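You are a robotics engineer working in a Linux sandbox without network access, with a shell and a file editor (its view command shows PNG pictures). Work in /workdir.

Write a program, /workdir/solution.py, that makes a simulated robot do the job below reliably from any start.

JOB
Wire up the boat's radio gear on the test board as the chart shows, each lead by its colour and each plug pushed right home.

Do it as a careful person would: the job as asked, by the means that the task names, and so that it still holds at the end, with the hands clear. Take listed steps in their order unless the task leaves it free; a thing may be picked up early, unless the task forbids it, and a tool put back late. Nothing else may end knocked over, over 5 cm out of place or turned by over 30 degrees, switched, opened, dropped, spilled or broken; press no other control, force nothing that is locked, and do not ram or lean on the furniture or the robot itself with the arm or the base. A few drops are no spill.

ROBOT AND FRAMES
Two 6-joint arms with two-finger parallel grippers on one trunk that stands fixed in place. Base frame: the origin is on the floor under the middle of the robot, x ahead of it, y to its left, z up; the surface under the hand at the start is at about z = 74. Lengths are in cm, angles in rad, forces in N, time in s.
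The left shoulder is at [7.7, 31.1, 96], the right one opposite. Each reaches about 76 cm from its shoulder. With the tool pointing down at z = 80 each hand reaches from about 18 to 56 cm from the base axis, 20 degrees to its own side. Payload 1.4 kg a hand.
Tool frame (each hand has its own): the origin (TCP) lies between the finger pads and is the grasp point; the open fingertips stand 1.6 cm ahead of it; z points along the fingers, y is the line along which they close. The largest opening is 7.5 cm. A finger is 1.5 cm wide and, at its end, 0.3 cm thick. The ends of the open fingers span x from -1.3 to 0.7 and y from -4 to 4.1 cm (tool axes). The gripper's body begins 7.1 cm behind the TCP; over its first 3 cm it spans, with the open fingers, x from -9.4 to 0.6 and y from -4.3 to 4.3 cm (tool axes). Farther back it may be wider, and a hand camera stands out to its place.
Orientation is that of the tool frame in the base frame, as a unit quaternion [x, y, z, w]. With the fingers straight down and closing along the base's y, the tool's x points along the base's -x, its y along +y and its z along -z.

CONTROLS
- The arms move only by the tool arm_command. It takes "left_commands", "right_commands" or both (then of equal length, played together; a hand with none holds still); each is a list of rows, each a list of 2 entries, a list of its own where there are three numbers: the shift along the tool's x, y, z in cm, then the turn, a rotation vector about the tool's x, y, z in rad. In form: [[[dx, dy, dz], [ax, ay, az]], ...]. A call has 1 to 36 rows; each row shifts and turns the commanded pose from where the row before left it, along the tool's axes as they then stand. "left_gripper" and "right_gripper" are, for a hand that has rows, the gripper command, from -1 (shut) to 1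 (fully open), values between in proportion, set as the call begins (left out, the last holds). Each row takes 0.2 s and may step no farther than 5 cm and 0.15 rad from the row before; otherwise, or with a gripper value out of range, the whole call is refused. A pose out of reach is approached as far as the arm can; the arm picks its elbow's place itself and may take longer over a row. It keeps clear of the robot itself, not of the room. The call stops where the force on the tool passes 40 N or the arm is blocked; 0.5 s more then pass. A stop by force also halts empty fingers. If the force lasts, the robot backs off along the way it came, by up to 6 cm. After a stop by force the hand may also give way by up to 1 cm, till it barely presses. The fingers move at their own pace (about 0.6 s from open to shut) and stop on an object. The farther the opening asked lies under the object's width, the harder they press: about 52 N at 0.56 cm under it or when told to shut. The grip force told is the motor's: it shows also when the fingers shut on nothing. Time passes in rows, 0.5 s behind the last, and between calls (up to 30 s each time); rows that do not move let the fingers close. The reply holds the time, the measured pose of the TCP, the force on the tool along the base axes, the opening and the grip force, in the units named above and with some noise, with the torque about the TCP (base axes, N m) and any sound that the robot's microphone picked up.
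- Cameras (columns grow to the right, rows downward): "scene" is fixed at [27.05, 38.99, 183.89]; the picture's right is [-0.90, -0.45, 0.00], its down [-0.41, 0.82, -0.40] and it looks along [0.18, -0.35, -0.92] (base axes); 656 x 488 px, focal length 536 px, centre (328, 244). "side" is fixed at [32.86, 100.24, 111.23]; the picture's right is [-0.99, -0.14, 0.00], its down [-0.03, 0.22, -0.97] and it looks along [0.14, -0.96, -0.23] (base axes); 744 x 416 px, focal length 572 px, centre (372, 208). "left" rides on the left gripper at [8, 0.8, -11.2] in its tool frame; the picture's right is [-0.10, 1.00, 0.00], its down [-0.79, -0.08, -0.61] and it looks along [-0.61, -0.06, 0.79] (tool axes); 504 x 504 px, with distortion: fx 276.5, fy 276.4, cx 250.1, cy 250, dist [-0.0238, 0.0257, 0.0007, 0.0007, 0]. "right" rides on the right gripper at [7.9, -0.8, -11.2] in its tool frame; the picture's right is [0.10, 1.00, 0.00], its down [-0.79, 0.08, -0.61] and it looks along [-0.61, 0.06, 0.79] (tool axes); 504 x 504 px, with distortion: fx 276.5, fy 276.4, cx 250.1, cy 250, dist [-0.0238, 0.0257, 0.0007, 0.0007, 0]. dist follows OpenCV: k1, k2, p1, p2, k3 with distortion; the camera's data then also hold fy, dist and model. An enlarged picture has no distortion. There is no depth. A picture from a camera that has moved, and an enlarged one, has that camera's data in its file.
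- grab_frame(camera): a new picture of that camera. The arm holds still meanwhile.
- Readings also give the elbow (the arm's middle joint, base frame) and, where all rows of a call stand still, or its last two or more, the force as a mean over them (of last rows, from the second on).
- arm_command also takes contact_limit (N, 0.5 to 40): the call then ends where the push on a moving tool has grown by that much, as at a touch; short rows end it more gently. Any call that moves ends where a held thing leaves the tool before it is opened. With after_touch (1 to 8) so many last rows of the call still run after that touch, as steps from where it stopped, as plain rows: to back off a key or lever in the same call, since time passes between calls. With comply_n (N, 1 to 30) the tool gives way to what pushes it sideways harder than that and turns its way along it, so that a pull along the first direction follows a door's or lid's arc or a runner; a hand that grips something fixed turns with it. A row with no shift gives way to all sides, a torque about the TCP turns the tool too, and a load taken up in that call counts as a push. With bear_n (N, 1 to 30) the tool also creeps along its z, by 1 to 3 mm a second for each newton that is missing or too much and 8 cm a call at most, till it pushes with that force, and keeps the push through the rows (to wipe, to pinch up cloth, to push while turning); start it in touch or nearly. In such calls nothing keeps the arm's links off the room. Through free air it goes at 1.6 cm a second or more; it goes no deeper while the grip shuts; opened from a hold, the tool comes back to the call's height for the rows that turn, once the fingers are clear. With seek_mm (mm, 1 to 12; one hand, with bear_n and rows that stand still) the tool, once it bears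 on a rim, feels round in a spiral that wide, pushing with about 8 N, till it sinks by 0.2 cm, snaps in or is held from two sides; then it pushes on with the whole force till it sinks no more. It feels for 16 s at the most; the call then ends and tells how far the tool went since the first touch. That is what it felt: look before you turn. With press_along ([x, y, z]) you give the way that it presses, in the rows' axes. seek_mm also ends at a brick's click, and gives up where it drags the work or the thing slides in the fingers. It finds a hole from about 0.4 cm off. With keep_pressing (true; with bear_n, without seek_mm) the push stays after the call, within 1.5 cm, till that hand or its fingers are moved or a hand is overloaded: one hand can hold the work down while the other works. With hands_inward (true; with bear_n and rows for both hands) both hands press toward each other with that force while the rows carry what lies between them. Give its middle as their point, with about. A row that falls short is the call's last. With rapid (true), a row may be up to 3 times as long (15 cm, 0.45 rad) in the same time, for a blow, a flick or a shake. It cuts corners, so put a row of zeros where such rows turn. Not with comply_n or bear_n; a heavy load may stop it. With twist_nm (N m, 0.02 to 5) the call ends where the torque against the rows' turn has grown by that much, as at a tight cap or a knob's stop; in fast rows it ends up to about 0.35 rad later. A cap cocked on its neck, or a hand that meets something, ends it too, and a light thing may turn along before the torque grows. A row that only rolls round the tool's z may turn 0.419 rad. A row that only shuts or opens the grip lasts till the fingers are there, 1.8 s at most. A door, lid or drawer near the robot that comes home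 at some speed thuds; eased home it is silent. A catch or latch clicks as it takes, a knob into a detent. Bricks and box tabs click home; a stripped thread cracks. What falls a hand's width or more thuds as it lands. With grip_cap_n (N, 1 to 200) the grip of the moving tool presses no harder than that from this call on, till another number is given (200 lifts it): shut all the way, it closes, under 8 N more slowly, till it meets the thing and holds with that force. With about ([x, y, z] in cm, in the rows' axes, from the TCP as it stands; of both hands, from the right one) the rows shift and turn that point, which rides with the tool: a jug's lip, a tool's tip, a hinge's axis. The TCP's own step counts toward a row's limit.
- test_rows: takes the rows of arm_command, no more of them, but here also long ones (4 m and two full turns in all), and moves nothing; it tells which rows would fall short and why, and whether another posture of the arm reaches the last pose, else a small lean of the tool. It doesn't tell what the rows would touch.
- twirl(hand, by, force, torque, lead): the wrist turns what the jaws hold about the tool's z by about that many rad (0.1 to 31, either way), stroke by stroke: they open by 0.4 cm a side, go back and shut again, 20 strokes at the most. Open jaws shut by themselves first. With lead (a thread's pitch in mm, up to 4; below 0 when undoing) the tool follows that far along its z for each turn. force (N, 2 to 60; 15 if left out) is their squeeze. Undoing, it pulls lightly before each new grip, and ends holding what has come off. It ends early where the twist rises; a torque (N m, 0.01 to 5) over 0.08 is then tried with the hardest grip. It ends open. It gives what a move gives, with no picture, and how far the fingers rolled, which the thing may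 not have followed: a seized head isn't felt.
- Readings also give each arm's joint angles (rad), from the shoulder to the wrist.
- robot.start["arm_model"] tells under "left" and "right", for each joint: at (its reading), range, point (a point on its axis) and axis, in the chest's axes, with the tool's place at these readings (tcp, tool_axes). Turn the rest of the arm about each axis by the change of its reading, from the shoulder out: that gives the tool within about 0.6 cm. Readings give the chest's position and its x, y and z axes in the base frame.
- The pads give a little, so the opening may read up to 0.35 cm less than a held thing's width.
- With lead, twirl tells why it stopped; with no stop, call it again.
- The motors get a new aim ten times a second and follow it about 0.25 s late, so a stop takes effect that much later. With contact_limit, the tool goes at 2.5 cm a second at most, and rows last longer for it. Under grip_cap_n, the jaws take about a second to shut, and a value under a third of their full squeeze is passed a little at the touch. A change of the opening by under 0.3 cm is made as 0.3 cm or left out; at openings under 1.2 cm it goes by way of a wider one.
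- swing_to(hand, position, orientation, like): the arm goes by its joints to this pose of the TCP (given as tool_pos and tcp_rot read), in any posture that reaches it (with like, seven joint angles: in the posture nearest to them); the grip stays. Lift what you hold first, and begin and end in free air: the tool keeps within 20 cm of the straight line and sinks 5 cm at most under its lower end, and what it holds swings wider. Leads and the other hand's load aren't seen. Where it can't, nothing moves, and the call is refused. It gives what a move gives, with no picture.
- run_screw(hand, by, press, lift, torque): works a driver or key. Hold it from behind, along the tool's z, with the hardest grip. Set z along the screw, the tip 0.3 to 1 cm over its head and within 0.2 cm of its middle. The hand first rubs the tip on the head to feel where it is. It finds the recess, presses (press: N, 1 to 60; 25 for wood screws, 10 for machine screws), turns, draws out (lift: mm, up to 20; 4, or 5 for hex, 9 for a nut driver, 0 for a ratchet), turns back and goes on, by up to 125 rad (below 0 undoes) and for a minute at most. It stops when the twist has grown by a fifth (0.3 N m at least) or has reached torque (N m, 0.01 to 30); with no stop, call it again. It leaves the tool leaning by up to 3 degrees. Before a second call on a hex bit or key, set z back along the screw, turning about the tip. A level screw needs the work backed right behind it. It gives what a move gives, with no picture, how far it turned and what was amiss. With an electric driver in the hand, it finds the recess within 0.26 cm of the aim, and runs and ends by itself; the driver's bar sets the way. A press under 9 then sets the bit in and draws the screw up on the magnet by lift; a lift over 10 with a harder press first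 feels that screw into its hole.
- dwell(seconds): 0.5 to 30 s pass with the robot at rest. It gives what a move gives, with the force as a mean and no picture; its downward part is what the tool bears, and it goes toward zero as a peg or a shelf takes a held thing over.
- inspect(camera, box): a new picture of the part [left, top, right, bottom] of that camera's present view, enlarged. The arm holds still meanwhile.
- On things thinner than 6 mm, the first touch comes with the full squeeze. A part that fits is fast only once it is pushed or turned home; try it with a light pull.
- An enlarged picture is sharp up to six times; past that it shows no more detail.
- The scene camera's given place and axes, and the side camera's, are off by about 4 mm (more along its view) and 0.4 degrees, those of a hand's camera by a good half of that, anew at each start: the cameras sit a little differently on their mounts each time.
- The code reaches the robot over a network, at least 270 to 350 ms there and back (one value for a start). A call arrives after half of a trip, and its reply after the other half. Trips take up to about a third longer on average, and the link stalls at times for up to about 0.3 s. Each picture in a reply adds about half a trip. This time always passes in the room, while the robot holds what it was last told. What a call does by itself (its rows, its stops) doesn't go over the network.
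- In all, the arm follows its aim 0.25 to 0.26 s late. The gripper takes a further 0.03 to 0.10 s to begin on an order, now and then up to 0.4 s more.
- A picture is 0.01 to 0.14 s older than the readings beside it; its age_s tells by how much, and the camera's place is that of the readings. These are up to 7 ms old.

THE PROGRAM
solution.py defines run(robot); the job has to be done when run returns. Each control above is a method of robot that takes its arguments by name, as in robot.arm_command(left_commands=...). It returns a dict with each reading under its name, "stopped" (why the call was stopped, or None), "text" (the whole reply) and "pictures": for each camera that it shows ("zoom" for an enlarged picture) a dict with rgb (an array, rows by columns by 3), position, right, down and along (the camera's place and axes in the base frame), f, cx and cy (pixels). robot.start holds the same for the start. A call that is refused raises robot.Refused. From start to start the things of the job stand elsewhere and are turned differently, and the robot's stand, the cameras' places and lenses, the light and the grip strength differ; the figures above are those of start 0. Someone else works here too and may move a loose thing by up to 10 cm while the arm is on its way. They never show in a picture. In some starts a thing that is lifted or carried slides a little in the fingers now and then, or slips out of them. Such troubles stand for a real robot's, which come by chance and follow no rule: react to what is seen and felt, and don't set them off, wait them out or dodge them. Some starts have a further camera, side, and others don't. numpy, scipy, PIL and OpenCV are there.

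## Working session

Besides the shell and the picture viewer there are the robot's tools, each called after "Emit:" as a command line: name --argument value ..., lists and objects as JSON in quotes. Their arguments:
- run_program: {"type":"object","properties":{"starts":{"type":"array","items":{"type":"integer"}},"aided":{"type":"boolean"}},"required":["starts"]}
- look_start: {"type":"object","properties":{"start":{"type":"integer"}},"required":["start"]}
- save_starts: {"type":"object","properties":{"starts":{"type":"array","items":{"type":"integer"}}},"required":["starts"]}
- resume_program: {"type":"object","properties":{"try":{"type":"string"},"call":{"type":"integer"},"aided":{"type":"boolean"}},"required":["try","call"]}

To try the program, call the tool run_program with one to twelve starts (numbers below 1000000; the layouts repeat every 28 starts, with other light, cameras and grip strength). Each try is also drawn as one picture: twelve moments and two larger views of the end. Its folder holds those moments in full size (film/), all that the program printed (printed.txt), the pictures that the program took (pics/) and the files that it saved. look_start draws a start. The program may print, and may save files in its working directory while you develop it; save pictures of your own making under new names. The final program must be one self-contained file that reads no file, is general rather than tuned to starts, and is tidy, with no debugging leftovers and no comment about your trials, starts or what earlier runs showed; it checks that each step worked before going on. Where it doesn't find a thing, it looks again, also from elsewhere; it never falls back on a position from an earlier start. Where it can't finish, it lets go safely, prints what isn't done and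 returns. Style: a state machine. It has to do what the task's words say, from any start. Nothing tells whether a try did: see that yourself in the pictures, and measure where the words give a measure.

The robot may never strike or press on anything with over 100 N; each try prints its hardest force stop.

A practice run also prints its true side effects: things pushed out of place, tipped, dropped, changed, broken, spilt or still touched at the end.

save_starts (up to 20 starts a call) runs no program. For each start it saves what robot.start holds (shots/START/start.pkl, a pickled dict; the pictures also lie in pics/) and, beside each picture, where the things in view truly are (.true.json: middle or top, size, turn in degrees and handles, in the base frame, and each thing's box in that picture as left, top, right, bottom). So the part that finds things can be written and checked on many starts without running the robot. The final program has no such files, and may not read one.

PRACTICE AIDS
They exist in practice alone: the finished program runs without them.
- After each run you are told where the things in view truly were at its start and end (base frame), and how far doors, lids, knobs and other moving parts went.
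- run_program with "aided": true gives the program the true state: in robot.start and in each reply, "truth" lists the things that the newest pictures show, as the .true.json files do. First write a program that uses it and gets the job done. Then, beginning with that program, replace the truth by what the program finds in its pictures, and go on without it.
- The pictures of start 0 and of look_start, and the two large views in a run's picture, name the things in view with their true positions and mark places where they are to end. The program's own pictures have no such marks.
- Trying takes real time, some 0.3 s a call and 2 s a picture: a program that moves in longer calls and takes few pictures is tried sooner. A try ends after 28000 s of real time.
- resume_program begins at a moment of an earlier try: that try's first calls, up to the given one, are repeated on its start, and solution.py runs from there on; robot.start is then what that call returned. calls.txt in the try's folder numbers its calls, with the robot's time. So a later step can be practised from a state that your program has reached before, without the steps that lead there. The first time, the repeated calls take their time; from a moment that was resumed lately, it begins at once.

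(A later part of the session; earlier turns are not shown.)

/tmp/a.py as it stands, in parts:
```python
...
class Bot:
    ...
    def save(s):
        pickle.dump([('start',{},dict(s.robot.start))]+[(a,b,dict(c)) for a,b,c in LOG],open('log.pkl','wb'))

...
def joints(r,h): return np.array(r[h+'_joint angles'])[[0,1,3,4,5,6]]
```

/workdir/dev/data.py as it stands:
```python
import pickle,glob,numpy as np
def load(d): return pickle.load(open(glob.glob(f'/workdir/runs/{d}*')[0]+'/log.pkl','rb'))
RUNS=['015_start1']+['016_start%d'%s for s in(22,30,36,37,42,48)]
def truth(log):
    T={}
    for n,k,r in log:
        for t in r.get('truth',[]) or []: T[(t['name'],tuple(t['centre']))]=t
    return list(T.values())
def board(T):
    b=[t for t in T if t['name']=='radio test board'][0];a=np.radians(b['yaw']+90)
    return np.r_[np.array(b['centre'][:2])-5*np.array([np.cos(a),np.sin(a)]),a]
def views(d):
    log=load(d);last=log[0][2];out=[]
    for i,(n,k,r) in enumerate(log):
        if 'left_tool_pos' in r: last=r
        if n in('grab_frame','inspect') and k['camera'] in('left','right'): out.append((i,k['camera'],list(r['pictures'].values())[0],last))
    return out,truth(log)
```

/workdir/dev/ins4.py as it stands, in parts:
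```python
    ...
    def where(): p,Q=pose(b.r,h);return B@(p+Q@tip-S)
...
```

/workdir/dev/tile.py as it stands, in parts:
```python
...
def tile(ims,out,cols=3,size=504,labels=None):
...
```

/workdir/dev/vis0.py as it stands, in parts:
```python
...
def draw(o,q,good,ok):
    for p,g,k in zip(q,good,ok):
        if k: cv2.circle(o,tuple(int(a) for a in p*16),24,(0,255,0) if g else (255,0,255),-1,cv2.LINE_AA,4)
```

```bash
cd /workdir
mkdir -p src; cat > src/a_geometry.py <<'E'
"""Wires the radio gear on the test board: finds the board and the leads with the hand
cameras, takes each plug, and pushes it home while the other hand holds the board down."""
from dataclasses import dataclass
from itertools import product

import cv2
import numpy as np
from scipy import ndimage
from scipy.optimize import least_squares
from scipy.spatial.transform import Rotation

# ---------------------------------------------------------------------------- the things
# Board frame: origin on the table under the middle of the socket face, x into the board,
# y to the left, z up. Lengths are in cm, angles in rad, forces in N.
TABLE_HEIGHT = 74.0
BOARD_BOXES = np.array([              # least and greatest corner
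    [0, -26.5, 0.3, 10.0, 26.5, 2.1],     # wooden base
    [0, 20.85, 2.1, 7.5, 25.7, 7.05],     # servo
    [0, 9.7, 2.1, 6.6, 19.4, 6.6],        # receiver
    [0, -6.6, 2.1, 7.5, 8.1, 7.0],        # controller
    [0, -18.05, 2.1, 7.0, -8.1, 6.8],     # battery
    [0, -25.75, 2.1, 7.5, -19.8, 6.5]])   # motor
SOCKET_HEIGHT = 3.7
RING_RADIUS = 0.611
CHART = {                             # each lead's two sockets, by their y
    'yellow': (0.75, -22.8),              # controller MOTOR, motor INPUT
    'blue': (12.0, 5.75),                 # receiver THROTTLE, controller SIGNAL
    'green': (23.25, 17.0),               # servo INPUT, receiver RUDDER
    'red': (-4.25, -13.1)}                # controller BATTERY, battery OUTPUT
PIN_LENGTH = {'yellow': 1.0, 'blue': 1.4, 'green': 1.4, 'red': 1.0}
CORD_LENGTH = {'yellow': 37.0, 'blue': 32.0, 'green': 32.0, 'red': 32.0}
BODY_LENGTH, BODY_RADIUS = 2.7, 0.6

# Colours as (log brightness, log red/green, log blue/green), relative to the table's.
LEAD_SHADES = {'yellow': (0.25, -1.1), 'blue': (-0.5, 0.8), 'green': (-0.7, -0.45),
               'red': (1.25, -0.03)}
BOARD_SHADES = np.array([             # each box's sides, each box's top, then the table
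    [-0.92, 0.23, -0.37], [-1.3, 0.02, -0.02], [-1.0, 0, 0], [-1.1, 0.6, -0.05],
    [-1.14, -0.16, 0.33], [-1.27, -0.13, -0.15],
    [-0.6, 0.19, -0.29], [-0.6, 0, 0.03], [-0.27, -0.04, 0.07], [-0.66, 0.85, -0.09],
    [-0.54, -0.49, 0.59], [-0.8, -0.28, -0.25], [-0.25, 0, 0]])
SHADE_WEIGHTS = np.array([0.35, 1, 1])

# ---------------------------------------------------------------------------- the robot
SIDES = {'left': 1, 'right': -1}
JOINT_MIN = np.array([-2.583, -1.536, 0.035, -1.536, 0.035, -2.059])
JOINT_MAX = np.array([3.019, 2.059, 3.054, 1.536, 3.107, 2.059])
JOINT_STIFFNESS = np.array([8000, 8000, 8000, 1000, 1000, 1000.0])      # N cm / rad
UPPER_ARM, FOREARM, FOREARM_BEND = 26.4, 25.224, np.arctan2(6, 24.5)
FULL_OPENING = 7.5
FINGER_HEEL = np.array([0.7, 0, 1.6])     # lowest corner of the fingers when they lean forward
FINGER_SECTIONS = [(1.6, -0.8, 0.3), (-1, -2.7, 0.95), (-3, -4.2, 1.8),      # z, front x,
                   (-5.3, -6.8, 2.6), (-7, -9.4, 2.6)]                       # thickness
SKEW_PIVOT = np.array([0, 0, -5.0])       # the readings' angular error turns about here

EX, EY, UP = np.eye(3)
rad = np.radians


# ---------------------------------------------------------------------------- geometry
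def unit(v):
    return v / np.maximum(np.linalg.norm(v, axis=-1, keepdims=True), 1e-9)


def wrap(angle):
    return (angle + np.pi) % (2 * np.pi) - np.pi


def direction(yaw, rise=0.0):
    return np.array([np.cos(yaw) * np.cos(rise), np.sin(yaw) * np.cos(rise), np.sin(rise)])


def frame(origin=(0, 0, 0), axes=np.eye(3)):
    pose = np.eye(4)
    pose[:3, :3], pose[:3, 3] = axes, origin
    return pose


def turned(rotation_vector):
    return frame(axes=cv2.Rodrigues(np.asarray(rotation_vector, float))[0])


def inverse(pose):
    return frame(-pose[:3, 3] @ pose[:3, :3], pose[:3, :3].T)


def apply(pose, points):
    return np.asarray(points, float) @ pose[:3, :3].T + pose[:3, 3]


def rotation_of(pose):
    return Rotation.from_matrix(pose[:3, :3]).as_rotvec()


def on_table(x, y, yaw):
    return frame([x, y, TABLE_HEIGHT]) @ turned(UP * yaw)


def hand_pose(point, yaw, pitch, roll=0.0, tool_point=(0, 0, 0)):
    """The fingers point down, lean forward by pitch and sideways by roll, head along yaw,
    and have tool_point at point."""
    return (frame(point) @ turned(UP * yaw) @ turned(EX * roll) @ turned(EY * (np.pi - pitch))
            @ frame(-np.asarray(tool_point, float)))


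def between(start, end, share):
    """The pose part of the way along the straight line from start to end."""
    pose = start @ turned(share * rotation_of(inverse(start) @ end))
    pose[:3, 3] = (1 - share) * start[:3, 3] + share * end[:3, 3]
    return pose


def robust(errors):
    """Residuals for least squares in which outliers count little."""
    return np.sign(errors) * np.sqrt(np.log1p(errors ** 2))


# ---------------------------------------------------------------------------- kinematics
def tool_pose(side, joints):
    sign = SIDES[side]
    out = direction(-sign * joints[0])
    across = np.cross(UP, out)

    def link(angle):
        return np.sin(angle) * out + np.cos(angle) * UP

    last = link(joints[1:4].sum())
    wrist = (np.array([6, 30 * sign, 96]) + 2 * out + UPPER_ARM * link(joints[1])
             + FOREARM * link(joints[1] + joints[2] - FOREARM_BEND) + 7.4 * last)
    z = np.sin(joints[4]) * last - sign * np.cos(joints[4]) * across
    level = np.cross(across, last)
    x = np.cos(joints[5]) * level - sign * np.sin(joints[5]) * np.cross(z, level)
    return frame(wrist + 4.4 * x + 16.63 * z, np.stack([x, np.cross(z, x), z], 1))


def joints_for(side, pose):
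    """Joint angles for a tool pose; beyond the arm's length they fall outside their range."""
    sign = SIDES[side]
    x, z = pose[:3, 0], pose[:3, 2]
    wrist = pose[:3, 3] - 4.4 * x - 16.63 * z - [6, 30 * sign, 96]
    bearing = np.arctan2(wrist[1], wrist[0])
    out = direction(bearing)
    across = np.array([-out[1], out[0], 0])
    last = unit(z - (z @ across) * across)
    ahead, high = (wrist - 7.4 * last) @ out - 2, (wrist - 7.4 * last)[2]
    cosine = (ahead ** 2 + high ** 2 - UPPER_ARM ** 2 - FOREARM ** 2) / (2 * UPPER_ARM * FOREARM)
    bend = np.arccos(np.clip(cosine, -1, 1))
    shoulder = np.arctan2(ahead, high) - np.arctan2(FOREARM * np.sin(bend),
                                                    UPPER_ARM + FOREARM * np.cos(bend))
    elbow = bend + FOREARM_BEND
    tilt = np.arctan2(last @ out, last[2]) % (2 * np.pi) - shoulder - elbow
    level = last[2] * out - (last @ out) * UP
    roll = np.arctan2(np.linalg.det([level, x, z]), level @ x)
    return np.array([-sign * bearing, shoulder, elbow, tilt,
                     np.arccos(np.clip(-sign * (z @ across), -1, 1)), -sign * roll])


def joint_margin(joints):
    """How far the joints are from their limits and the elbow from being straight."""
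    return min((joints - JOINT_MIN).min(), (JOINT_MAX - joints).min(),
               (joints[2] - FOREARM_BEND - 0.2) / 2)


def deflection(side, joints, tool_point, force):
    """How far the soft joints have to be aimed beyond their place to exert a force."""
    place = apply(tool_pose(side, joints), tool_point)
    torques = [(apply(tool_pose(side, joints + 1e-5 * axis), tool_point) - place) @ force / 1e-5
               for axis in np.eye(6)]
    return np.array(torques) / JOINT_STIFFNESS


E
cat > src/b_vision.py <<'E'
# ---------------------------------------------------------------------------- pictures
def sample(image, pixels, border=cv2.BORDER_REPLICATE):
    """The image at rows of (column, row) positions."""
    pixels = pixels.astype(np.float32)
    return cv2.remap(image, pixels[..., 0], pixels[..., 1], cv2.INTER_LINEAR, borderMode=border)


def raw_shades(rgb):
    levels = np.log(cv2.GaussianBlur(rgb.astype(np.float32), (0, 0), 0.6) + 6)
    red, green, blue = np.moveaxis(levels, -1, 0)
    return np.stack([levels.mean(-1), red - green, blue - green], -1)


def table_shade(rgb):
    """The commonest bright colour in the part of the picture that the hand leaves free."""
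    shades = raw_shades(rgb)[:len(rgb) * 2 // 5:2, ::2].reshape(-1, 3)
    shades = shades[shades[:, 0] > np.percentile(shades[:, 0], 85) - 0.5]
    shade = np.median(shades, 0)
    for spread in (0.15, 0.08, 0.05):
        shade = np.median(shades[np.linalg.norm((shades - shade)[:, 1:], axis=1) < spread], 0)
    return shade


class View:
    """A hand camera's picture, without distortion and colour cast. `tool` places the hand,
    and so the camera, in the frame that the view is asked about."""

    def __init__(self, picture, mount, tool, opening, white):
        rgb, self.focal = picture['rgb'], picture['f']
        self.centre = np.array([picture['cx'], picture['cy']]) - 0.5
        if np.any(picture.get('dist')):
            lens = np.array([[self.focal, 0, self.centre[0]],
                             [0, picture.get('fy', self.focal), self.centre[1]], [0, 0, 1]])
            plain = lens.copy()
            plain[1, 1] = self.focal
            maps = cv2.initUndistortRectifyMap(lens, np.array(picture['dist']), None, plain,
                                               rgb.shape[1::-1], cv2.CV_32FC1)
            rgb = cv2.remap(rgb, *maps, cv2.INTER_LINEAR, borderMode=cv2.BORDER_REPLICATE)
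        self.shades = raw_shades(rgb) - white.astype(np.float32)
        self.mount, self.tool, self.opening = mount, tool, opening

    @property
    def eye(self):
        return apply(self.tool, self.mount[:3, 3])

    def project(self, points):
        camera = self.tool @ self.mount
        local = (points - camera[:3, 3]) @ camera[:3, :3]
        return self.centre + self.focal * local[..., :2] / np.maximum(local[..., 2:], 0.1)

    def rays(self, pixels):
        flat = (pixels - self.centre) / self.focal
        ahead = np.ones(flat.shape[:-1] + (1,))
        return np.concatenate([flat, ahead], -1) @ (self.tool @ self.mount)[:3, :3].T

    def scale_at(self, points):
        """Pixels per cm."""
        return self.focal / np.linalg.norm(points - self.eye, axis=-1)

    def unhidden(self):
        """1 where the hand does not hide the room."""
        mask = np.ones(self.shades.shape[:2], np.float32)
        parts = [[[x, y, z] for x in (-9.4, 0.8) for y in (-6.5, 6.5) for z in (-6.8, -16)]]
        for sign, pair in product((1, -1), zip(FINGER_SECTIONS, FINGER_SECTIONS[1:])):
            parts.append([[x, sign * (self.opening / 2 + y), z + 0.35] for z, front, thick in pair
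                          for x in (front, 0.8) for y in (-0.25, thick + 0.25)])
        for corners in parts:
            outline = np.clip(self.project(apply(self.tool, corners)), -4000, 4000)
            cv2.fillConvexPoly(mask, cv2.convexHull(outline.astype(np.int32)), 0)
        return mask

    def lead_mask(self, colour):
        """From 0 to 1, how much each pixel has a lead's colour."""
        own = np.array(LEAD_SHADES[colour], np.float32)
        along = self.shades[..., 1:] @ own / (own @ own)
        aside = abs(self.shades[..., 1:] @ np.array([-own[1], own[0]])) / (own @ own)
        return np.clip(2.2 * (along - aside) - 0.35, 0, 1)


# ---------------------------------------------------------------------------- the board
def cast(origin, rays):
    """For each ray: the row of BOARD_SHADES that it meets, and after how many ray lengths."""
    slope = 1 / np.where(abs(rays) < 1e-9, 1e-9, rays)[..., None, :]
    low, high = (BOARD_BOXES[:, :3] - origin) * slope, (BOARD_BOXES[:, 3:] - origin) * slope
    entries = np.minimum(low, high)
    near, far = entries.max(-1), np.maximum(low, high).min(-1)
    lengths = np.where((near < far) & (near > 0), near, np.inf)
    box, length = lengths.argmin(-1), lengths.min(-1)
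    top = np.take_along_axis(entries.argmax(-1), box[..., None], -1)[..., 0] == 2
    return np.where(np.isfinite(length), box + len(BOARD_BOXES) * top, -1), length


def board_edges():
    """Points along the edges of the board's boxes, and the edges' directions."""
    points, tangents = [], []
    for box, axis in product(BOARD_BOXES, range(3)):
        first, second = [other for other in range(3) if other != axis]
        run = np.arange(box[axis] + 0.4, box[axis + 3] - 0.3, 0.8 if axis == 1 else 0.45)
        for a, b in product(box[first::3], box[second::3]):
            edge = np.empty((len(run), 3))
            edge[:, axis], edge[:, first], edge[:, second] = run, a, b
            points.append(edge)
            tangents.append(np.tile(np.eye(3)[axis], (len(run), 1)))
    return np.vstack(points), np.vstack(tangents)


EDGE_POINTS, EDGE_TANGENTS = board_edges()


def search_board(view, span, swing):
    """Shifts and turns the view over the table to where the modules' colours fit best."""
    patches = {-1: [[-2.5, y, 0] for y in range(-26, 27, 2)],
               0: [[0, y, 1.2] for y in range(-26, 27)]}
    for index, box in enumerate(BOARD_BOXES[1:], 1):
        across = np.arange(box[1] + 0.5, box[4])
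        patches[index] = [[0, y, z] for y in across for z in (2.7, box[5] - 0.5)]
        patches[index + len(BOARD_BOXES)] = [[x, y, box[5]] for y in across for x in (0.5, 3.8, 6)]
    small, free = view.shades[::2, ::2], view.unhidden()[::2, ::2]
    likeness = {row: free * (np.exp(-(((small - BOARD_SHADES[row]) * SHADE_WEIGHTS) ** 2).sum(-1)
                                    / 0.06) - 0.25) for row in patches}
    shifts = np.array([[x, y, 0] for x in np.arange(-span, span + 0.1, 0.6)
                       for y in np.arange(-span, span + 0.1, 0.6)])
    best, board = -np.inf, np.eye(4)
    for yaw in np.arange(-swing, swing + 0.01, 0.035):
        scores = sum(sample(cv2.GaussianBlur(likeness[row].astype(np.float32), (0, 0), 1),
                            view.project(shifts[:, None] + apply(turned(UP * yaw), points)) / 2,
                            cv2.BORDER_CONSTANT).sum(1) for row, points in patches.items())
        if scores.max() > best:
            best, board = scores.max(), frame(shifts[scores.argmax()]) @ turned(UP * yaw)
    view.tool = inverse(board) @ view.tool


def locate_steps(profiles, half):
    """In each row of values: where they fall most between neighbouring windows, counted
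    from the row's middle, and by how much."""
    sums = np.cumsum(np.pad(profiles, ((0, 0), (1, 0))), 1)
    falls = (2 * sums[:, half:-half] - sums[:, :-2 * half] - sums[:, 2 * half:]) / half
    nearness = 1 - 0.25 * np.linspace(-1, 1, falls.shape[1]) ** 2
    at = (falls * nearness).argmax(1).clip(1, falls.shape[1] - 2)
    before, peak, after = (falls[np.arange(len(at)), at + step] for step in (-1, 0, 1))
    fraction = np.clip((before - after) / np.minimum(2 * (before - 2 * peak + after), -1e-6), -1, 1)
    return at + fraction - (falls.shape[1] - 1) / 2, peak


def match_board_edges(view, free, reach):
    """The board's visible edge points, where the picture has them, their normals there,
    and which of them were found."""
    pixels = view.project(EDGE_POINTS)
    normals = unit(view.project(EDGE_POINTS + 0.05 * EDGE_TANGENTS) - pixels)[:, ::-1] * [1, -1]
    back, fore = (cast(view.eye, view.rays(pixels + step * normals))[0] for step in (-1.5, 1.5))
    shown = ((back != fore) & (cast(view.eye, EDGE_POINTS - view.eye)[1] > 0.99)
             & (sample(free, pixels[None], cv2.BORDER_CONSTANT)[0] > 0.99))
    points, pixels, normals = EDGE_POINTS[shown], pixels[shown], normals[shown]
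    if len(points) == 0:
        return points, pixels, normals, np.zeros(0, bool)
    base = BOARD_SHADES[fore[shown]] * SHADE_WEIGHTS
    contrast = BOARD_SHADES[back[shown]] * SHADE_WEIGHTS - base
    scale = view.scale_at(points)
    window = max(0.25, 3.2 / np.median(scale))
    spacing = (reach + window) * scale / 30
    lines = pixels[:, None] + np.outer(spacing, np.arange(-30, 31))[..., None] * normals[:, None]
    shades = sample(view.shades, lines) * SHADE_WEIGHTS - base[:, None]
    profiles = (shades * contrast[:, None]).sum(-1) / (contrast ** 2).sum(-1)[:, None]
    offsets, falls = locate_steps(profiles.clip(-0.5, 1.5), round(30 * window / (reach + window)))
    return points, pixels + (offsets * spacing)[:, None] * normals, normals, falls > 0.3


def fit_board(view, expected, slack):
    """Moves the view until the board's edges fit; returns the share that do. The hand is
    thought to be near `expected`, give or take `slack` for the board's place on the table."""
    spread = np.array([0.05 + slack / 50, 0.04, 0.04, 0.6 + slack, 0.6 + slack, 0.45])
    pivot, free = apply(expected, SKEW_PIVOT), view.unhidden()

    def place(state):
        view.tool = (frame(pivot + state[3:]) @ turned(UP * state[0]) @ turned([*state[1:3], 0])
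                     @ frame(-pivot) @ expected)

    def errors():
        return ((view.project(points) - pixels) * normals).sum(1)

    def residuals(state):
        place(state)
        return np.r_[0.6 * robust(errors() / tolerance)[found], state / spread]

    turn = rotation_of(view.tool @ inverse(expected))
    state = np.r_[turn[2], turn[:2], apply(view.tool, SKEW_PIVOT) - pivot]
    for reach in (1.3, 0.9, 0.6, 0.4, 0.25):
        points, pixels, normals, found = match_board_edges(view, free, reach)
        if found.sum() < 30:
            return 0.0
        tolerance = np.maximum(0.8, reach * view.scale_at(points) / 4)
        state = least_squares(residuals, state, x_scale=spread.clip(0, 1)).x
        place(state)
    return (found & (abs(errors()) < np.maximum(1.2, 0.1 * view.scale_at(points)))).mean()


# ---------------------------------------------------------------------------- the table
CELL = 0.2
MAP_ORIGIN = np.array([-34.0, -54.0])
MAP_POINTS = np.moveaxis(np.mgrid[:280, :540], 0, -1) * CELL + MAP_ORIGIN


def look_up(chart, points):
    """A map of the table at the points' x and y."""
    cells = np.round((np.asarray(points)[..., :2] - MAP_ORIGIN) / CELL).astype(int)
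    return chart[cells[..., 0].clip(0, len(chart) - 1), cells[..., 1].clip(0, chart.shape[1] - 1)]


@dataclass
class Plug:
    colour: str
    centre: np.ndarray        # of its body
    yaw: float                # where its pin points
    score: float = 0.0


def plug_template():
    """Points about a lying plug's centre with weights: for its body and cord, against
    anything of its colour beside and before them."""
    groups = [(1.0, product(np.linspace(-1.1, 1.1, 7), (-0.4, 0, 0.4))),
              (0.3, product((-1.9, -2.3, -2.7, -3.1), (0,))),
              (-0.6, product((-1, 0, 1), (-1.25, -1, 1, 1.25))),
              (-0.5, product((2.3, 2.7, 3.1), (-0.3, 0, 0.3))),
              (-0.3, product((-2.4, -2.9), (-0.8, 0.8)))]
    points, weights = [], []
    for weight, group in groups:
        group = [[x, y, 0] for x, y in group]
        points += group
        weights += [weight / len(group)] * len(group)
    return np.array(points), np.array(weights)


TEMPLATE_POINTS, TEMPLATE_WEIGHTS = plug_template()


def find_plugs(view, colour, places):
    """The plugs of a colour that lie at any of these places, the likeliest first."""
    mask = view.lead_mask(colour) * view.unhidden()

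    def mask_at(points):
        return sample(mask, view.project(points), cv2.BORDER_CONSTANT)

    disc = np.array([0.4 * direction(yaw) for yaw in np.arange(6) * np.pi / 3] + [np.zeros(3)])
    places = places[np.concatenate([mask_at(part[None])[0] for part in
                                    np.array_split(places, len(places) // 30000 + 1)]) > 0.3]
    if len(places):
        places = places[mask_at(places[:30000, None] + disc).mean(1) > 0.6]
    if not len(places):
        return []
    yaws = rad(np.arange(-180, 180, 6))
    scores = np.array([mask_at(places[:, None] + apply(turned(UP * yaw), TEMPLATE_POINTS))
                       @ TEMPLATE_WEIGHTS for yaw in yaws])
    plugs = []
    while scores.max() > 0.7:
        turn, at = np.unravel_index(scores.argmax(), scores.shape)
        plugs.append(Plug(colour, places[at], yaws[turn], scores.max()))
        scores[:, np.linalg.norm(places - places[at], axis=1) < 1.6] = 0
    return plugs


E
cat > dev/t3.py <<'E'
import sys,time;sys.path.insert(0,'dev')
from data import *
exec(open('src/a_geometry.py').read()+open('src/b_vision.py').read())
np.set_printoptions(precision=2,suppress=True,linewidth=200)
def rd(r,h): return frame(r[h+'_tool_pos'],Rotation.from_quat(r[h+'_tcp_rot']).as_matrix())
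def cam(p): return frame(p['position'],np.stack([p['right'],p['down'],p['along']],1))
for d in RUNS:
    V,T=views(d);bt=board(T);S=load(d)[0][2];B=on_table(*bt)
    for i,h,pic,r in V[:2]:
        t=time.time();tool=rd(r,h);mount=inverse(rd(S,h))@cam(S['pictures'][h]);B0=on_table(49,-5,0)
        v=View(pic,mount,inverse(B0)@tool,r[h+'_grip_width'],table_shade(pic['rgb']))
        search_board(v,16,.3);t1=time.time()-t;s=fit_board(v,v.tool,3);t2=time.time()-t
        sk=inverse(tool)@B@v.tool
        P=np.dstack([MAP_POINTS,np.full(MAP_POINTS.shape[:2],.6)]).reshape(-1,3);P=P[cast(v.eye,P-v.eye)[1]>1];out=''
        for c in CHART:
            for p in find_plugs(v,c,P):
                q=apply(B,p.centre);tt=min([x for x in T if x['name']==c+' plug'],key=lambda x:np.linalg.norm(x['centre']-q));dd=direction(rad(tt['yaw']+90))
                e=q-tt['centre'];out+=' %s%.2f(%.1f,%.1f,%.0f)'%(c[0],p.score,e@dd,e@np.cross(UP,dd),np.degrees(wrap(p.yaw+bt[2]-rad(tt['yaw']+90))))+('' if np.linalg.norm(e)<2 else str(p.centre[:2]))
        print(d[9:],h[0],'%.2f'%s,np.degrees(rotation_of(sk)),'%.1f %.1f %.1f'%(t1,t2,time.time()-t),out)
E
python dev/t3.py
```

```text
1 l 0.87 [ 1.32 -1.21 -1.67] 1.0 1.1 1.7  y1.27(0.5,-0.1,0) y1.23(0.1,-0.2,-6) y1.03(-1.1,-0.3,-174) y0.92(-1.5,-0.2,-174) y0.88(27.3,-23.2,168)[11.6 52.8] b1.25(0.1,-0.1,0) b1.20(0.0,-0.2,-6) b0.98(-1.5,-0.3,-168) b0.83(-1.6,-0.2,-180) g1.26(-0.6,-0.3,-3) g0.91(-2.2,-0.5,-177)[-9.  37.4] g0.87(-2.3,-0.6,-165)[21.8 28.2] r1.10(-0.0,-0.7,-14) r0.95(-1.6,-0.3,166) r0.92(1.7,-80.4,-80)[-1.2 51. ] r0.85(8.7,-76.5,34)[-9.  49.2] r0.85(9.3,-74.9,-86)[-10.   47.8] r0.85(9.3,-69.7,88)[-11.4  42.8] r0.84(0.6,-71.5,94)[-2.6 42.2] r0.83(7.9,-68.6,4)[-10.4  41.4] r0.83(6.1,-77.5,-86)[-6.2 49.4] r0.81(2.4,-69.2,-170)[-5.  40.4]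 r0.73(5.0,-78.8,-110)[-4.8 50.4] r0.71(1.0,-70.0,-152)[-3.4 40.8] r0.71(4.7,-69.1,40)[-7.2 41. ]
1 r 0.84 [-2.36 -2.48  3.27] 0.8 0.9 1.0  y1.26(-0.5,-0.5,0) y0.84(1.1,-0.3,0) y0.84(-2.1,-0.3,168)[-12.  -13.6] b1.24(-0.3,-0.4,0) b0.90(-1.9,-0.2,168) b0.74(-3.6,24.8,114)[15.6 -7.2] r1.30(0.3,0.1,-2) r1.16(0.7,-0.9,-8) r1.05(-0.9,-0.6,166) r0.83(-1.5,0.5,172)
22 l 0.84 [-1.32  3.14 -1.8 ] 0.8 0.9 1.5  y1.28(-0.3,0.7,-1) y1.03(37.1,1.5,161)[-25.2  51.6] y1.01(36.0,-19.1,-1)[-4.6 53. ] y1.00(32.8,-19.1,179)[-4.2 49.8] y0.88(-1.9,0.5,-175) y0.85(38.7,1.1,-25)[-25.   53.2] y0.72(31.2,-19.1,179)[-4.  48.2] b1.20(-0.1,0.4,-4) b0.92(-1.7,-0.1,2) b0.90(-1.7,0.3,-172) g1.24(0.3,-0.2,3) g0.92(-1.4,-0.1,177) r0.88(4.2,-77.2,6)[-24.2  44.8] r0.85(-2.2,-77.3,174)[-18.   46.2] r0.84(4.7,-65.0,-6)[-22.2  32.8] r0.84(-2.1,-65.2,-168)[-15.6  34.4] r0.84(-3.1,-66.4,84)[-14.8  35.8] r0.84(-3.4,-76.2,-84)[-16.6  45.4] r0.83(5.5,-76.0,-96)[-25.2  43.4] r0.83(5.9,-66.3,84)[-23.6  33.8] r0.72(1.2,-65.1,30)[-18.8  33.6]
22 r 0.85 [-1.    0.59  3.86] 0.8 0.8 1.0  y1.30(-0.1,-0.1,5) y1.27(-0.3,0.1,-1) y0.93(-2.0,-0.1,-175) y0.90(1.3,0.1,-1) y0.89(-1.7,-0.3,-169) b1.26(0.0,-0.0,-4) b1.23(-0.1,-0.0,2) b1.00(-1.5,0.3,170) b0.89(-1.7,0.1,170) g1.22(-0.3,-0.0,-3) g0.95(-2.0,0.0,-171) r1.27(-0.1,-0.0,0) r0.88(-1.7,0.1,168)
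30 l 0.90 [-2.17 -2.42  1.25] 0.8 0.9 1.5  y1.29(-0.2,0.1,-5) y1.00(25.0,-24.3,-23)[ 4.2 52. ] y1.00(22.0,-23.2,157)[ 4.  48.8] y0.90(-1.9,-0.0,-179) b1.30(-0.6,0.0,-1) b0.81(-2.2,-0.1,-169)[-20.2  12.4] g1.28(-0.2,-0.1,3) g0.95(-1.8,-0.4,-171) r0.93(-9.7,-86.7,-2)[-15.6  49. ] r0.89(-15.6,-85.8,166)[-9.6 49. ] r0.88(-15.2,-75.2,76)[-8.6 38.4] r0.86(-16.9,-84.5,-98)[-8.2 47.8] r0.85(-7.7,-75.1,-8)[-16.   37.2] r0.85(-8.3,-85.7,-104)[-16.8  47.8] r0.84(-6.7,-76.6,82)[-17.2  38.6] r0.83(-13.8,-74.2,178)[-9.8 37.2] r0.71(-11.1,-74.8,22)[-12.6  37.4]
30 r 0.87 [ 2.38  2.56 -0.9 ] 0.8 0.9 1.0  y1.30(-0.0,-0.0,1) y1.24(0.1,0.2,-5) y0.96(-1.7,-0.3,-173) y0.95(-1.6,0.1,-173) b1.30(-0.5,0.2,-1) b1.25(-0.1,-0.0,-3) b0.90(-2.2,-0.1,-175)[-20.2  12.4] b0.90(-1.6,-0.3,-171) r1.27(0.1,0.0,4) r1.00(-0.8,-0.1,166) r0.97(-1.6,0.0,166)
36 l 0.83 [-1.51  0.6  -1.36] 0.7 0.9 1.4  y1.26(0.2,0.5,-1) y0.86(23.5,-22.5,167)[-5.8 53. ] y0.79(-1.4,0.9,173) b1.27(-0.2,0.6,0) b1.03(-1.1,-0.1,3) b0.83(-2.7,-0.3,-165)[ -7.  -14.6] b0.72(-1.8,0.7,168) g1.24(0.0,-0.6,-1) g0.87(-1.8,-0.7,-175) r0.85(2.0,-82.0,6)[-25.2  46.4] r0.85(2.5,-69.4,-6)[-23.  34.] r0.84(-5.4,-81.2,-84)[-17.8  47.2] r0.84(3.7,-70.4,96)[-24.4  34.8] r0.84(3.4,-80.4,-96)[-26.2  44.6] r0.84(-5.0,-70.7,78)[-16.   36.8] r0.83(-3.7,-69.5,-168)[-17.   35.4] r0.81(-4.2,-82.3,-180)[-19.2  48. ] r0.73(-1.0,-69.4,30)[-19.6  34.8]
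36 r 0.84 [-2.06  0.8  -3.14] 0.8 0.8 1.0  y1.30(-0.4,-0.1,0) y0.86(-2.1,0.0,168)[-11.8 -15. ] y0.84(1.2,-0.2,-6) b1.25(-0.2,-0.0,3) b0.86(-1.8,-0.3,-171) b0.80(-2.0,0.1,0) g1.06(-0.3,0.5,-169) r1.28(0.0,0.0,0) r0.92(-1.6,0.2,168)
37 l 0.90 [-2.46  1.27  0.19] 0.8 0.8 1.4  y1.30(0.4,0.2,3) y1.27(0.3,0.1,-3) y0.97(-1.2,-0.1,-165) y0.95(29.0,-5.6,3)[ 8.4 53. ] y0.94(-1.3,0.1,-171) y0.92(27.0,-6.0,-171)[ 8.2 51. ] y0.82(15.1,28.4,-153)[ 16.8 -33.4] y0.77(1.9,0.4,9) b1.23(-0.1,0.1,0) b0.92(-1.8,-0.1,-174) g1.30(-0.2,-0.2,0) g0.93(-2.0,-0.4,-174)[-9.  29.6] r0.86(-13.0,-82.2,-169)[-9.6 51.2] r0.86(-18.1,80.2,83)[-4.4 49.8] r0.86(-9.6,-80.2,-103)[-12.8  48.8] r0.85(-10.8,-81.7,11)[-11.8  50.4] r0.85(-8.4,-70.5,-19)[-12.8  39. ] r0.84(-7.6,-72.0,83)[-13.8  40.4] r0.84(-15.8,-70.4,71)[-5.4 39.8] r0.84(-1.5,0.9,161) r0.83(-14.1,-69.2,173)[-7.  38.4] r0.73(-16.8,-81.4,167)[-5.8 50.8] r0.70(-11.9,-69.9,23)[-9.2 38.8]
37 r 0.88 [ 1.52  0.9  -6.5 ] 0.7 0.8 0.9  y1.22(-0.2,0.1,3) y0.81(-1.9,0.2,171) b1.29(-0.1,-0.0,1) b1.28(0.3,-0.0,0) b1.00(-1.2,0.3,168) b0.88(-1.8,0.2,175) r1.28(-0.3,0.0,-1) r0.88(-1.9,0.2,167)
42 l 0.92 [-0.8  -1.18 -0.86] 0.7 0.8 1.3  y1.08(0.3,0.4,0) y1.03(40.8,6.6,-168)[-23.8  50. ] y0.95(38.2,-13.6,0)[-3.4 49.6] y0.87(-1.3,0.2,-174) y0.82(43.4,0.9,132)[-18.4  53.2] y0.80(42.5,6.2,-24)[-23.6  51.8] y0.77(34.2,-13.6,-180)[-3.  45.6] y0.72(39.8,-13.6,0)[-3.6 51.2] y0.71(39.2,7.0,162)[-24.   48.4] y0.71(44.6,6.8,-6)[-24.4  53.8] b1.28(-0.0,-0.0,-4) b0.89(-1.7,-0.1,-172) g1.29(-0.3,-0.4,1) g0.87(-2.2,-0.7,-173)[-16.6  24.6] r0.93(-16.1,-86.2,-7)[-22.8  42.4] r0.89(-14.0,84.7,-19)[-16.8  43.6] r0.87(-15.3,74.2,-109)[-13.6  33.6] r0.85(-13.0,83.1,77)[-15.2  42.6] r0.84(-16.7,73.3,-1)[-14.4  32.2] r0.83(-13.0,-74.8,-19)[-20.8  30.8] r0.82(-12.3,-76.5,71)[-22.2  32. ] r0.82(-14.5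,-85.6,-109)[-24.   41.2] r0.72(-16.3,-74.2,17)[-17.6  31.6]
42 r 0.88 [ 0.15  0.91 -2.17] 0.8 0.9 1.2  y1.28(-0.3,-0.3,6) y1.00(0.3,0.2,0) y0.87(-1.4,-0.0,-174) y0.87(1.3,-0.2,0) y0.85(-1.9,-0.1,174) b1.28(0.4,-0.1,-4) b1.27(-0.2,-0.2,2) b0.98(-1.3,-0.2,-178) b0.85(-1.8,0.0,170) g1.24(-0.9,-0.3,-5) g1.00(0.5,0.3,1) g0.84(-2.5,-0.4,-173)[-16.2  24.4] g0.80(2.1,0.8,19)[19.2 31.6] g0.77(0.7,-0.2,1) r1.26(-0.0,-0.1,5) r0.83(-1.8,0.0,173) r0.71(1.6,-0.4,-7)
48 l 0.91 [-3.64  1.08  0.14] 0.8 0.9 1.4  y1.28(-0.3,0.0,-5) y0.98(27.0,-28.1,-17)[12.6 50. ] y0.91(24.6,-27.5,169)[12.2 47.6] y0.90(-1.9,-0.1,-173) b1.15(-0.1,-0.1,-5) b0.83(-1.7,-0.1,-173) g1.25(-0.3,-0.2,2) g0.87(-1.9,-0.4,-172) r0.92(-7.5,-83.8,-3)[-7.8 49. ] r0.88(-13.4,-82.7,165)[-1.8 48.2] r0.86(-12.9,-72.3,75)[-1.8 37.8] r0.85(-11.4,-71.2,177)[-3.2 36.6] r0.84(-5.1,-72.4,-15)[-9.6 37.4] r0.84(-14.6,-81.5,-93)[-0.6 47. ] r0.82(-6.1,-83.1,-105)[-9.2 48.2] r0.81(-4.4,-73.8,75)[-10.4  38.8] r0.70(-8.5,-71.8,21)[-6.2 37. ]
48 r 0.85 [ 0.92 -2.1   2.72] 0.9 0.9 1.1  y1.28(0.2,-0.1,1) y1.26(-0.0,0.2,1) y0.94(-1.4,0.0,175) y0.93(-1.7,-0.1,-173) y0.85(1.5,-0.2,-5) b1.25(0.5,-0.2,-5) b1.25(-0.4,-0.1,1) b0.99(-1.1,-0.0,175) b0.85(-2.0,-0.3,-173)[-8.  -9.2] r1.22(0.1,0.1,3) r0.93(-1.5,0.2,171)
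```

```bash
cd /workdir; python - <<'E'
s=open('src/b_vision.py').read()
s=s.replace("""    while scores.max() > 0.7:""","""    while scores.max() > 0.9:""").replace("axis=1) < 1.6] = 0","axis=1) < 2.8] = 0")
s=s.replace("""        self.shades = raw_shades(rgb) - white.astype(np.float32)
""","""        self.rgb = cv2.GaussianBlur(rgb.astype(np.float32), (0, 0), 0.7)
        self.shades = raw_shades(rgb) - white.astype(np.float32)
""")
s+='''def map_points(height):
    return np.dstack([MAP_POINTS, np.full(MAP_POINTS.shape[:2], height)])


def distance_to(region):
    """Signed distance of each cell of the map from a region."""
    if not region.any():
        return np.full(region.shape, 99.0)
    outside, inside = (cv2.distanceTransform(part.astype(np.uint8), cv2.DIST_L2, 5)
                       for part in (~region, region))
    return (outside - inside) * CELL


def without_thin_parts(region, radius):
    return distance_to(distance_to(region) < -radius) < radius


class Survey:
    """What lies on the table, in the board's frame, from views fitted to the board."""

    def __init__(self, views, seated):
        self.views, self.seated = views, seated
        points = map_points(0.3)
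        sharpness = np.zeros(points.shape[:2])
        shades = np.zeros(points.shape, np.float32)
        self.cords = {colour: np.zeros(points.shape[:2], bool) for colour in CHART}
        for view in views:
            pixels = view.project(points)
            shown = sample(view.unhidden(), pixels, cv2.BORDER_CONSTANT) > 0.99
            shown &= cast(view.eye, points - view.eye)[1] > 1
            better = shown & (view.scale_at(points) > sharpness)
            sharpness[better] = view.scale_at(points)[better]
            shades[better] = sample(view.shades, pixels)[better]
            for colour, cord in self.cords.items():
                cord[better] = (sample(view.lead_mask(colour), pixels) > 0.3)[better]
        self.seen = sharpness > 0
        self.chart_obstacles(cv2.GaussianBlur(shades, (0, 0), 1))
        for cord in self.cords.values():
            cord &= self.room > 0
        self.clutter = distance_to(np.any(list(self.cords.values()), 0))
        self.plugs = [plug for colour in CHART for plug in self.loose_plugs(colour)]

    def chart_obstacles(self, shades):
        """Finds the free table, and the distance from low things, tall things and walls."""
        plain = (np.linalg.norm(shades[..., 1:], axis=-1) < 0.14) & (shades[..., 0] > -1.1)
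        bulky = without_thin_parts(self.seen & ~plain, 1.3)
        parts, _ = ndimage.label(without_thin_parts(self.seen & ~bulky, 0.5))
        table = parts == np.bincount(parts[parts > 0], minlength=2).argmax()
        self.room = -distance_to(table)
        columns = np.flatnonzero(table.any(0))
        x, y = MAP_POINTS[table.argmax(0)[columns], columns].T
        slope, offset = least_squares(lambda line: robust(np.polyval(line, y) - x),
                                      [0, np.median(x)]).x
        bulky &= MAP_POINTS[..., 0] > slope * MAP_POINTS[..., 1] + offset + 1
        outline = np.zeros(table.shape, np.uint8)
        cv2.fillConvexPoly(outline, cv2.convexHull(cv2.findNonZero(table.astype(np.uint8))), 1)
        low = ndimage.binary_fill_holes(without_thin_parts(
            bulky & (shades[..., 1] > 0.5) & (shades[..., 2] > -0.25), 0.6))
        tall = without_thin_parts(bulky & (distance_to(low) > 1), 1)
        self.obstacles = [(3.0, distance_to(low) - 0.3), (10.5, distance_to(tall) - 0.7),
                          (50.0, distance_to(without_thin_parts(tall & (outline == 0), 2)))]

    def loose_plugs(self, colour):
        """The plugs of a lead that lie on the table, each from the view that shows it best."""
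        places = map_points(BODY_RADIUS)[self.room > -0.4]
        found = []
        for view in self.views:
            taken = [view.project(np.array([-2, y, SOCKET_HEIGHT])) for y in self.seated]
            for plug in find_plugs(view, colour, places):
                scale, pixel = view.scale_at(plug.centre), view.project(plug.centre)
                if (cast(view.eye, plug.centre - view.eye)[1] > 1
                        and all(np.linalg.norm(pixel - other) > 1.8 * scale for other in taken)):
                    found.append((plug.score + 0.2 * np.log(scale), plug))
        plugs = []
        for _, plug in sorted(found, key=lambda entry: -entry[0]):
            if all(np.linalg.norm(plug.centre - other.centre) > 2.8 for other in plugs):
                plugs.append(plug)
        return plugs[:sum(y not in self.seated for y in CHART[colour])]

    def clearance(self, centres, radii):
        """The least room between these spheres and anything that stands on the table."""
        boxes = np.vstack([BOARD_BOXES, BOARD_FITTINGS]
                          + [[-4, y - 0.6, 0, 0, y + 0.6, 4.3] for y in self.seated])
        beyond = np.maximum(boxes[:, :3] - centres[:, None], centres[:, None] - boxes[:, 3:])
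        room = (np.linalg.norm(beyond.clip(0), axis=-1) + beyond.max(-1).clip(None, 0)).min(1)
        for height, distance in self.obstacles:
            room = np.minimum(room, np.maximum(look_up(distance, centres), centres[:, 2] - height))
        return (room - radii).min()


# ---------------------------------------------------------------------------- close-ups
def find_edges(view, values, pixels, normals, reach):
    """Where `values` falls along the normals, within `reach` pixels, and whether it does."""
    steps = np.arange(-reach - 4, reach + 4.1, 0.5)
    lines = pixels[:, None] + steps[:, None] * normals[:, None]
    offsets, falls = locate_steps(sample(values, lines), 6)
    near = np.round(offsets[:, None] + len(steps) // 2 + np.arange(-5, 6)).astype(int)
    slopes = np.linalg.norm(np.gradient(sample(view.rgb, lines), axis=1), axis=2)
    slopes = np.take_along_axis(slopes, near, 1)
    weights = np.clip(slopes - 0.5 * slopes.max(1, keepdims=True), 1e-9, None)
    edges = pixels + ((weights * steps[near]).sum(1) / weights.sum(1))[:, None] * normals
    inside = ((edges > 3) & (edges < np.array(values.shape[::-1]) - 4)).all(1)
    return edges, inside & (falls > 0.15)


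def plug_frame(state):
    """From the body's centre, yaw and rise; x runs toward the pin."""
    return frame(state[:3]) @ turned(UP * state[3]) @ turned(-EY * state[4])


def plug_outline(view, state):
    """Points of a plug's outline as the view sees it, their pixels and outward normals."""
    pose = plug_frame(state)
    eye = apply(inverse(pose), view.eye)
    away, facing = np.hypot(*eye[1:]), np.arctan2(eye[2], eye[1])

    def around(x, radius, angle):
        x, radius, angle = np.broadcast_arrays(x, radius, facing + angle)
        return np.stack([x, radius * np.cos(angle), radius * np.sin(angle)], -1)

    curves, half = [], BODY_LENGTH / 2
    for x, radius in ((np.linspace(half - 0.1, 0.15 - half, 14), np.full(14, BODY_RADIUS)),
                      (np.linspace(-half - 0.15, -half - 0.8, 4), np.linspace(0.397, 0.295, 4))):
        taper = (radius[-1] - radius[0]) / (x[-1] - x[0])
        limb = np.arccos(np.clip((radius[0] + taper * (eye[0] - x[0])) / away, -1, 1))
        curves += [(around(x, radius, angle), around(x, radius + 0.02, angle))
                   for angle in (limb, -limb)]
    limb = np.arccos(min(1, BODY_RADIUS / away))
    for x, radius in ((half, BODY_RADIUS), (0.05 - half, BODY_RADIUS - 0.015)):
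        arc = (limb, 2 * np.pi - limb) if (eye[0] - x) * x > 0 else (-limb, limb)
        angles = np.linspace(*arc, 22)[1:-1]
        curves.append((around(x, radius, angles), around(x * 1.02, radius, angles)))
    outline = []
    for points, beyond in curves:
        pixels = view.project(apply(pose, points))
        normals = unit(np.gradient(pixels, axis=0))[:, ::-1] * [1, -1]
        outward = ((view.project(apply(pose, beyond)) - pixels) * normals).sum(1)
        outline.append((points, pixels, normals * np.sign(outward)[:, None]))
    return [np.vstack(part) for part in zip(*outline)]


def fit_plug(view, colour, guess, spread, start=None, held=False):
    """A plug's state (see plug_frame) from its outline, and the share of it that fits."""
    own = np.array(LEAD_SHADES[colour], np.float32)
    values = (np.clip(view.shades[..., 1:] @ own / (own @ own), 0.05, 1.3)
              * np.clip(view.shades[..., 0] + 2.3, 0, 1))
    state = np.array(guess if start is None else start, float)
    scale = view.scale_at(state[:3])

    def errors(state):
        return ((view.project(apply(plug_frame(state), points)) - edges) * normals).sum(1)

    def residuals(state):
        return np.r_[robust(errors(state) / tolerance)[found] * tolerance / (0.04 * scale),
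                     (state - guess) / spread]

    for reach in (0.3, 0.2, 0.12, 0.07, 0.04):
        points, pixels, normals = plug_outline(view, state)
        edges, found = find_edges(view, values, pixels, normals, max(3, round(reach * scale)))
        visible = (abs(points[:, 1]) < 0.45) | (points[:, 0] < -1.15) | (not held)
        found &= visible
        tolerance = max(1.2, reach * scale / 3)
        state = least_squares(residuals, state, x_scale=spread).x
    return state, (found & (abs(errors(state)) < max(1.2, 0.035 * scale))).sum() / visible.sum()


def fit_ring(view, guess):
    """The centre of the pale ring round a socket, and the share of its rim that fits."""
    angles = np.linspace(0, 2 * np.pi, 72, endpoint=False)
    rim = RING_RADIUS * np.stack([0 * angles, np.cos(angles), np.sin(angles)], 1)
    values, scale = np.log(view.rgb.min(-1) + 8), view.scale_at(guess)
    centre = np.array(guess, float)

    def errors(centre):
        return ((view.project(centre + rim) - edges) * normals).sum(1)

    def residuals(centre):
        return np.r_[robust(errors(centre) / tolerance)[found] * tolerance / (0.03 * scale),
                     (centre - guess) / [0.12, 0.4, 0.4]]

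    for reach in (0.4, 0.25, 0.12, 0.06, 0.04):
        pixels = view.project(centre + rim)
        normals = unit(pixels - view.project(centre))
        edges, found = find_edges(view, values, pixels, normals, max(3, round(reach * scale)))
        tolerance = max(0.7, reach * scale / 4)
        centre = least_squares(residuals, centre).x
    return centre, (found & (abs(errors(centre)) < max(1, 0.02 * scale))).mean()


def camera_shift(view):
    """How far the camera sits from its given place on the hand, told by where the open
    fingers' ends show against the table; None if they do not show clearly."""
    offsets = np.arange(-0.9, 0.9, 0.02)
    grid = np.stack(np.broadcast_arrays(0, offsets, offsets[:, None]), -1)
    heels = FINGER_HEEL + np.outer([1, -1], EY) * (view.opening / 2 + 0.15)
    shown = []
    for heel in heels:
        level = sample(view.shades[..., 0], view.project(apply(view.tool, heel + grid)))
        dark, light = np.percentile(level, [4, 75])
        parts, _ = ndimage.label(level < (dark + light) / 2)
        finger = parts == np.bincount(parts[0][parts[0] > 0], minlength=2).argmax()
        end = np.count_nonzero(finger.sum(1) > 4)
        if light - dark < 0.8 or not 12 < end < len(offsets) - 5 or finger[end - 8].sum() > 30:
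            return None
        shown.append(heel + [0, offsets[finger[end - 8]].mean(), offsets[end]])
    pixels = view.project(apply(view.tool, shown))
    return least_squares(lambda shift: np.r_[
        (view.project(apply(view.tool, heels - shift)) - pixels).ravel(), shift / 0.3],
        np.zeros(3)).x


'''
open('src/b_vision.py','w').write(s)
s=open('src/a_geometry.py').read()
s=s.replace("""SOCKET_HEIGHT = 3.7""","""BOARD_FITTINGS = np.array([
    [5.0, 21.0, 7.0, 7.5, 25.5, 8.3],     # servo horn
    [4.7, 10.5, 6.6, 6.3, 13.5, 12.5],    # aerial
    [4.0, -3.0, 7.0, 7.5, 4.5, 8.2],      # cooling fins
    [3.2, -24.2, 6.5, 10.0, -21.4, 9.4]])  # motor can
SOCKET_HEIGHT = 3.7""")
open('src/a_geometry.py','w').write(s)
E
cat > dev/t4.py <<'E'
import sys,time;sys.path.insert(0,'dev')
from data import *;from tile import tile
exec(open('src/a_geometry.py').read()+open('src/b_vision.py').read())
exec(open('dev/draw.py').read())
np.set_printoptions(precision=2,suppress=True,linewidth=200)
def rd(r,h): return frame(r[h+'_tool_pos'],Rotation.from_quat(r[h+'_tcp_rot']).as_matrix())
def cam(p): return frame(p['position'],np.stack([p['right'],p['down'],p['along']],1))
ims=[]
for d in RUNS[:6]:
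    V,T=views(d);S=load(d)[0][2];vs=[]
    for i,h,pic,r in V[:3]:
        tool=rd(r,h);mount=inverse(rd(S,h))@cam(S['pictures'][h]);B0=on_table(49,-5,0)
        v=View(pic,mount,inverse(B0)@tool,r[h+'_grip_width'],table_shade(pic['rgb']))
        search_board(v,16,.3);s=fit_board(v,v.tool,3);vs.append(v);print('%.2f'%s,end=' ')
    t=time.time();sv=Survey(vs,{});print(d,'%.1f'%(time.time()-t),[(p.colour[0],round(p.score,2)) for p in sv.plugs]);ims.append(draw_survey(sv))
from PIL import Image
Image.fromarray(np.vstack([np.hstack(ims[i:i+3]) for i in(0,3)])).save('v/t.png')
E
cat > dev/draw.py <<'E'
def draw_survey(sv,k=1):
    pts=map_points(.3);im=np.zeros(pts.shape,np.float32);best=np.zeros(pts.shape[:2])
    for v in sv.views:
        px=v.project(pts);ok=(sample(v.unhidden(),px,cv2.BORDER_CONSTANT)>.99)&(v.scale_at(pts)>best);best[ok]=v.scale_at(pts)[ok];im[ok]=sample(v.rgb,px)[ok]
    im=im.astype('u1')
    for m,c in[(sv.room>0,(255,255,255))]+[(d<0,c) for (h,d),c in zip(sv.obstacles,[(0,255,255),(255,0,255),(255,128,0)])]:
        cv2.drawContours(im,cv2.findContours(m.astype('u1'),cv2.RETR_LIST,cv2.CHAIN_APPROX_NONE)[0],-1,c,1)
    im=cv2.resize(im,None,fx=k,fy=k)
    def P(p): return tuple(int(a) for a in (((np.asarray(p)[:2]-MAP_ORIGIN)/CELL+.5)*k)[::-1])
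    for p in sv.plugs: cv2.circle(im,P(p.centre),9*k,(0,0,0),1);cv2.line(im,P(p.centre+2*direction(p.yaw)),P(p.centre+5*direction(p.yaw)),(0,0,0),1)
    return np.ascontiguousarray(im[::-1,::-1])
E
python dev/t4.py
```

```text
0.87 0.84 0.73 015_start1 0.6 [('y', np.float64(1.3)), ('y', np.float64(1.26)), ('b', np.float64(1.28)), ('b', np.float64(1.24)), ('g', np.float64(1.27)), ('r', np.float64(1.3)), ('r', np.float64(1.16))]
0.84 0.85 0.74 016_start22 0.6 [('y', np.float64(1.3)), ('y', np.float64(1.3)), ('b', np.float64(1.3)), ('b', np.float64(1.23)), ('g', np.float64(1.3)), ('r', np.float64(1.27))]
0.90 0.87 0.75 016_start30 0.5 [('y', np.float64(1.3)), ('y', np.float64(1.29)), ('b', np.float64(1.3)), ('b', np.float64(1.25)), ('g', np.float64(1.3)), ('r', np.float64(1.27)), ('r', np.float64(1.0))]
0.83 0.84 0.68 016_start36 0.5 [('y', np.float64(1.3)), ('y', np.float64(1.3)), ('b', np.float64(1.27)), ('b', np.float64(1.25)), ('g', np.float64(1.25)), ('g', np.float64(1.06)), ('r', np.float64(1.28))]
0.90 0.88 0.74 016_start37 0.6 [('y', np.float64(1.3)), ('y', np.float64(1.3)), ('b', np.float64(1.29)), ('b', np.float64(1.29)), ('g', np.float64(1.29)), ('r', np.float64(1.28))]
0.92 0.88 0.82 016_start42 0.5 [('y', np.float64(1.28)), ('y', np.float64(1.08)), ('b', np.float64(1.29)), ('b', np.float64(1.27)), ('g', np.float64(1.3)), ('g', np.float64(1.24)), ('r', np.float64(1.26)), ('r', np.float64(0.93))]
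```

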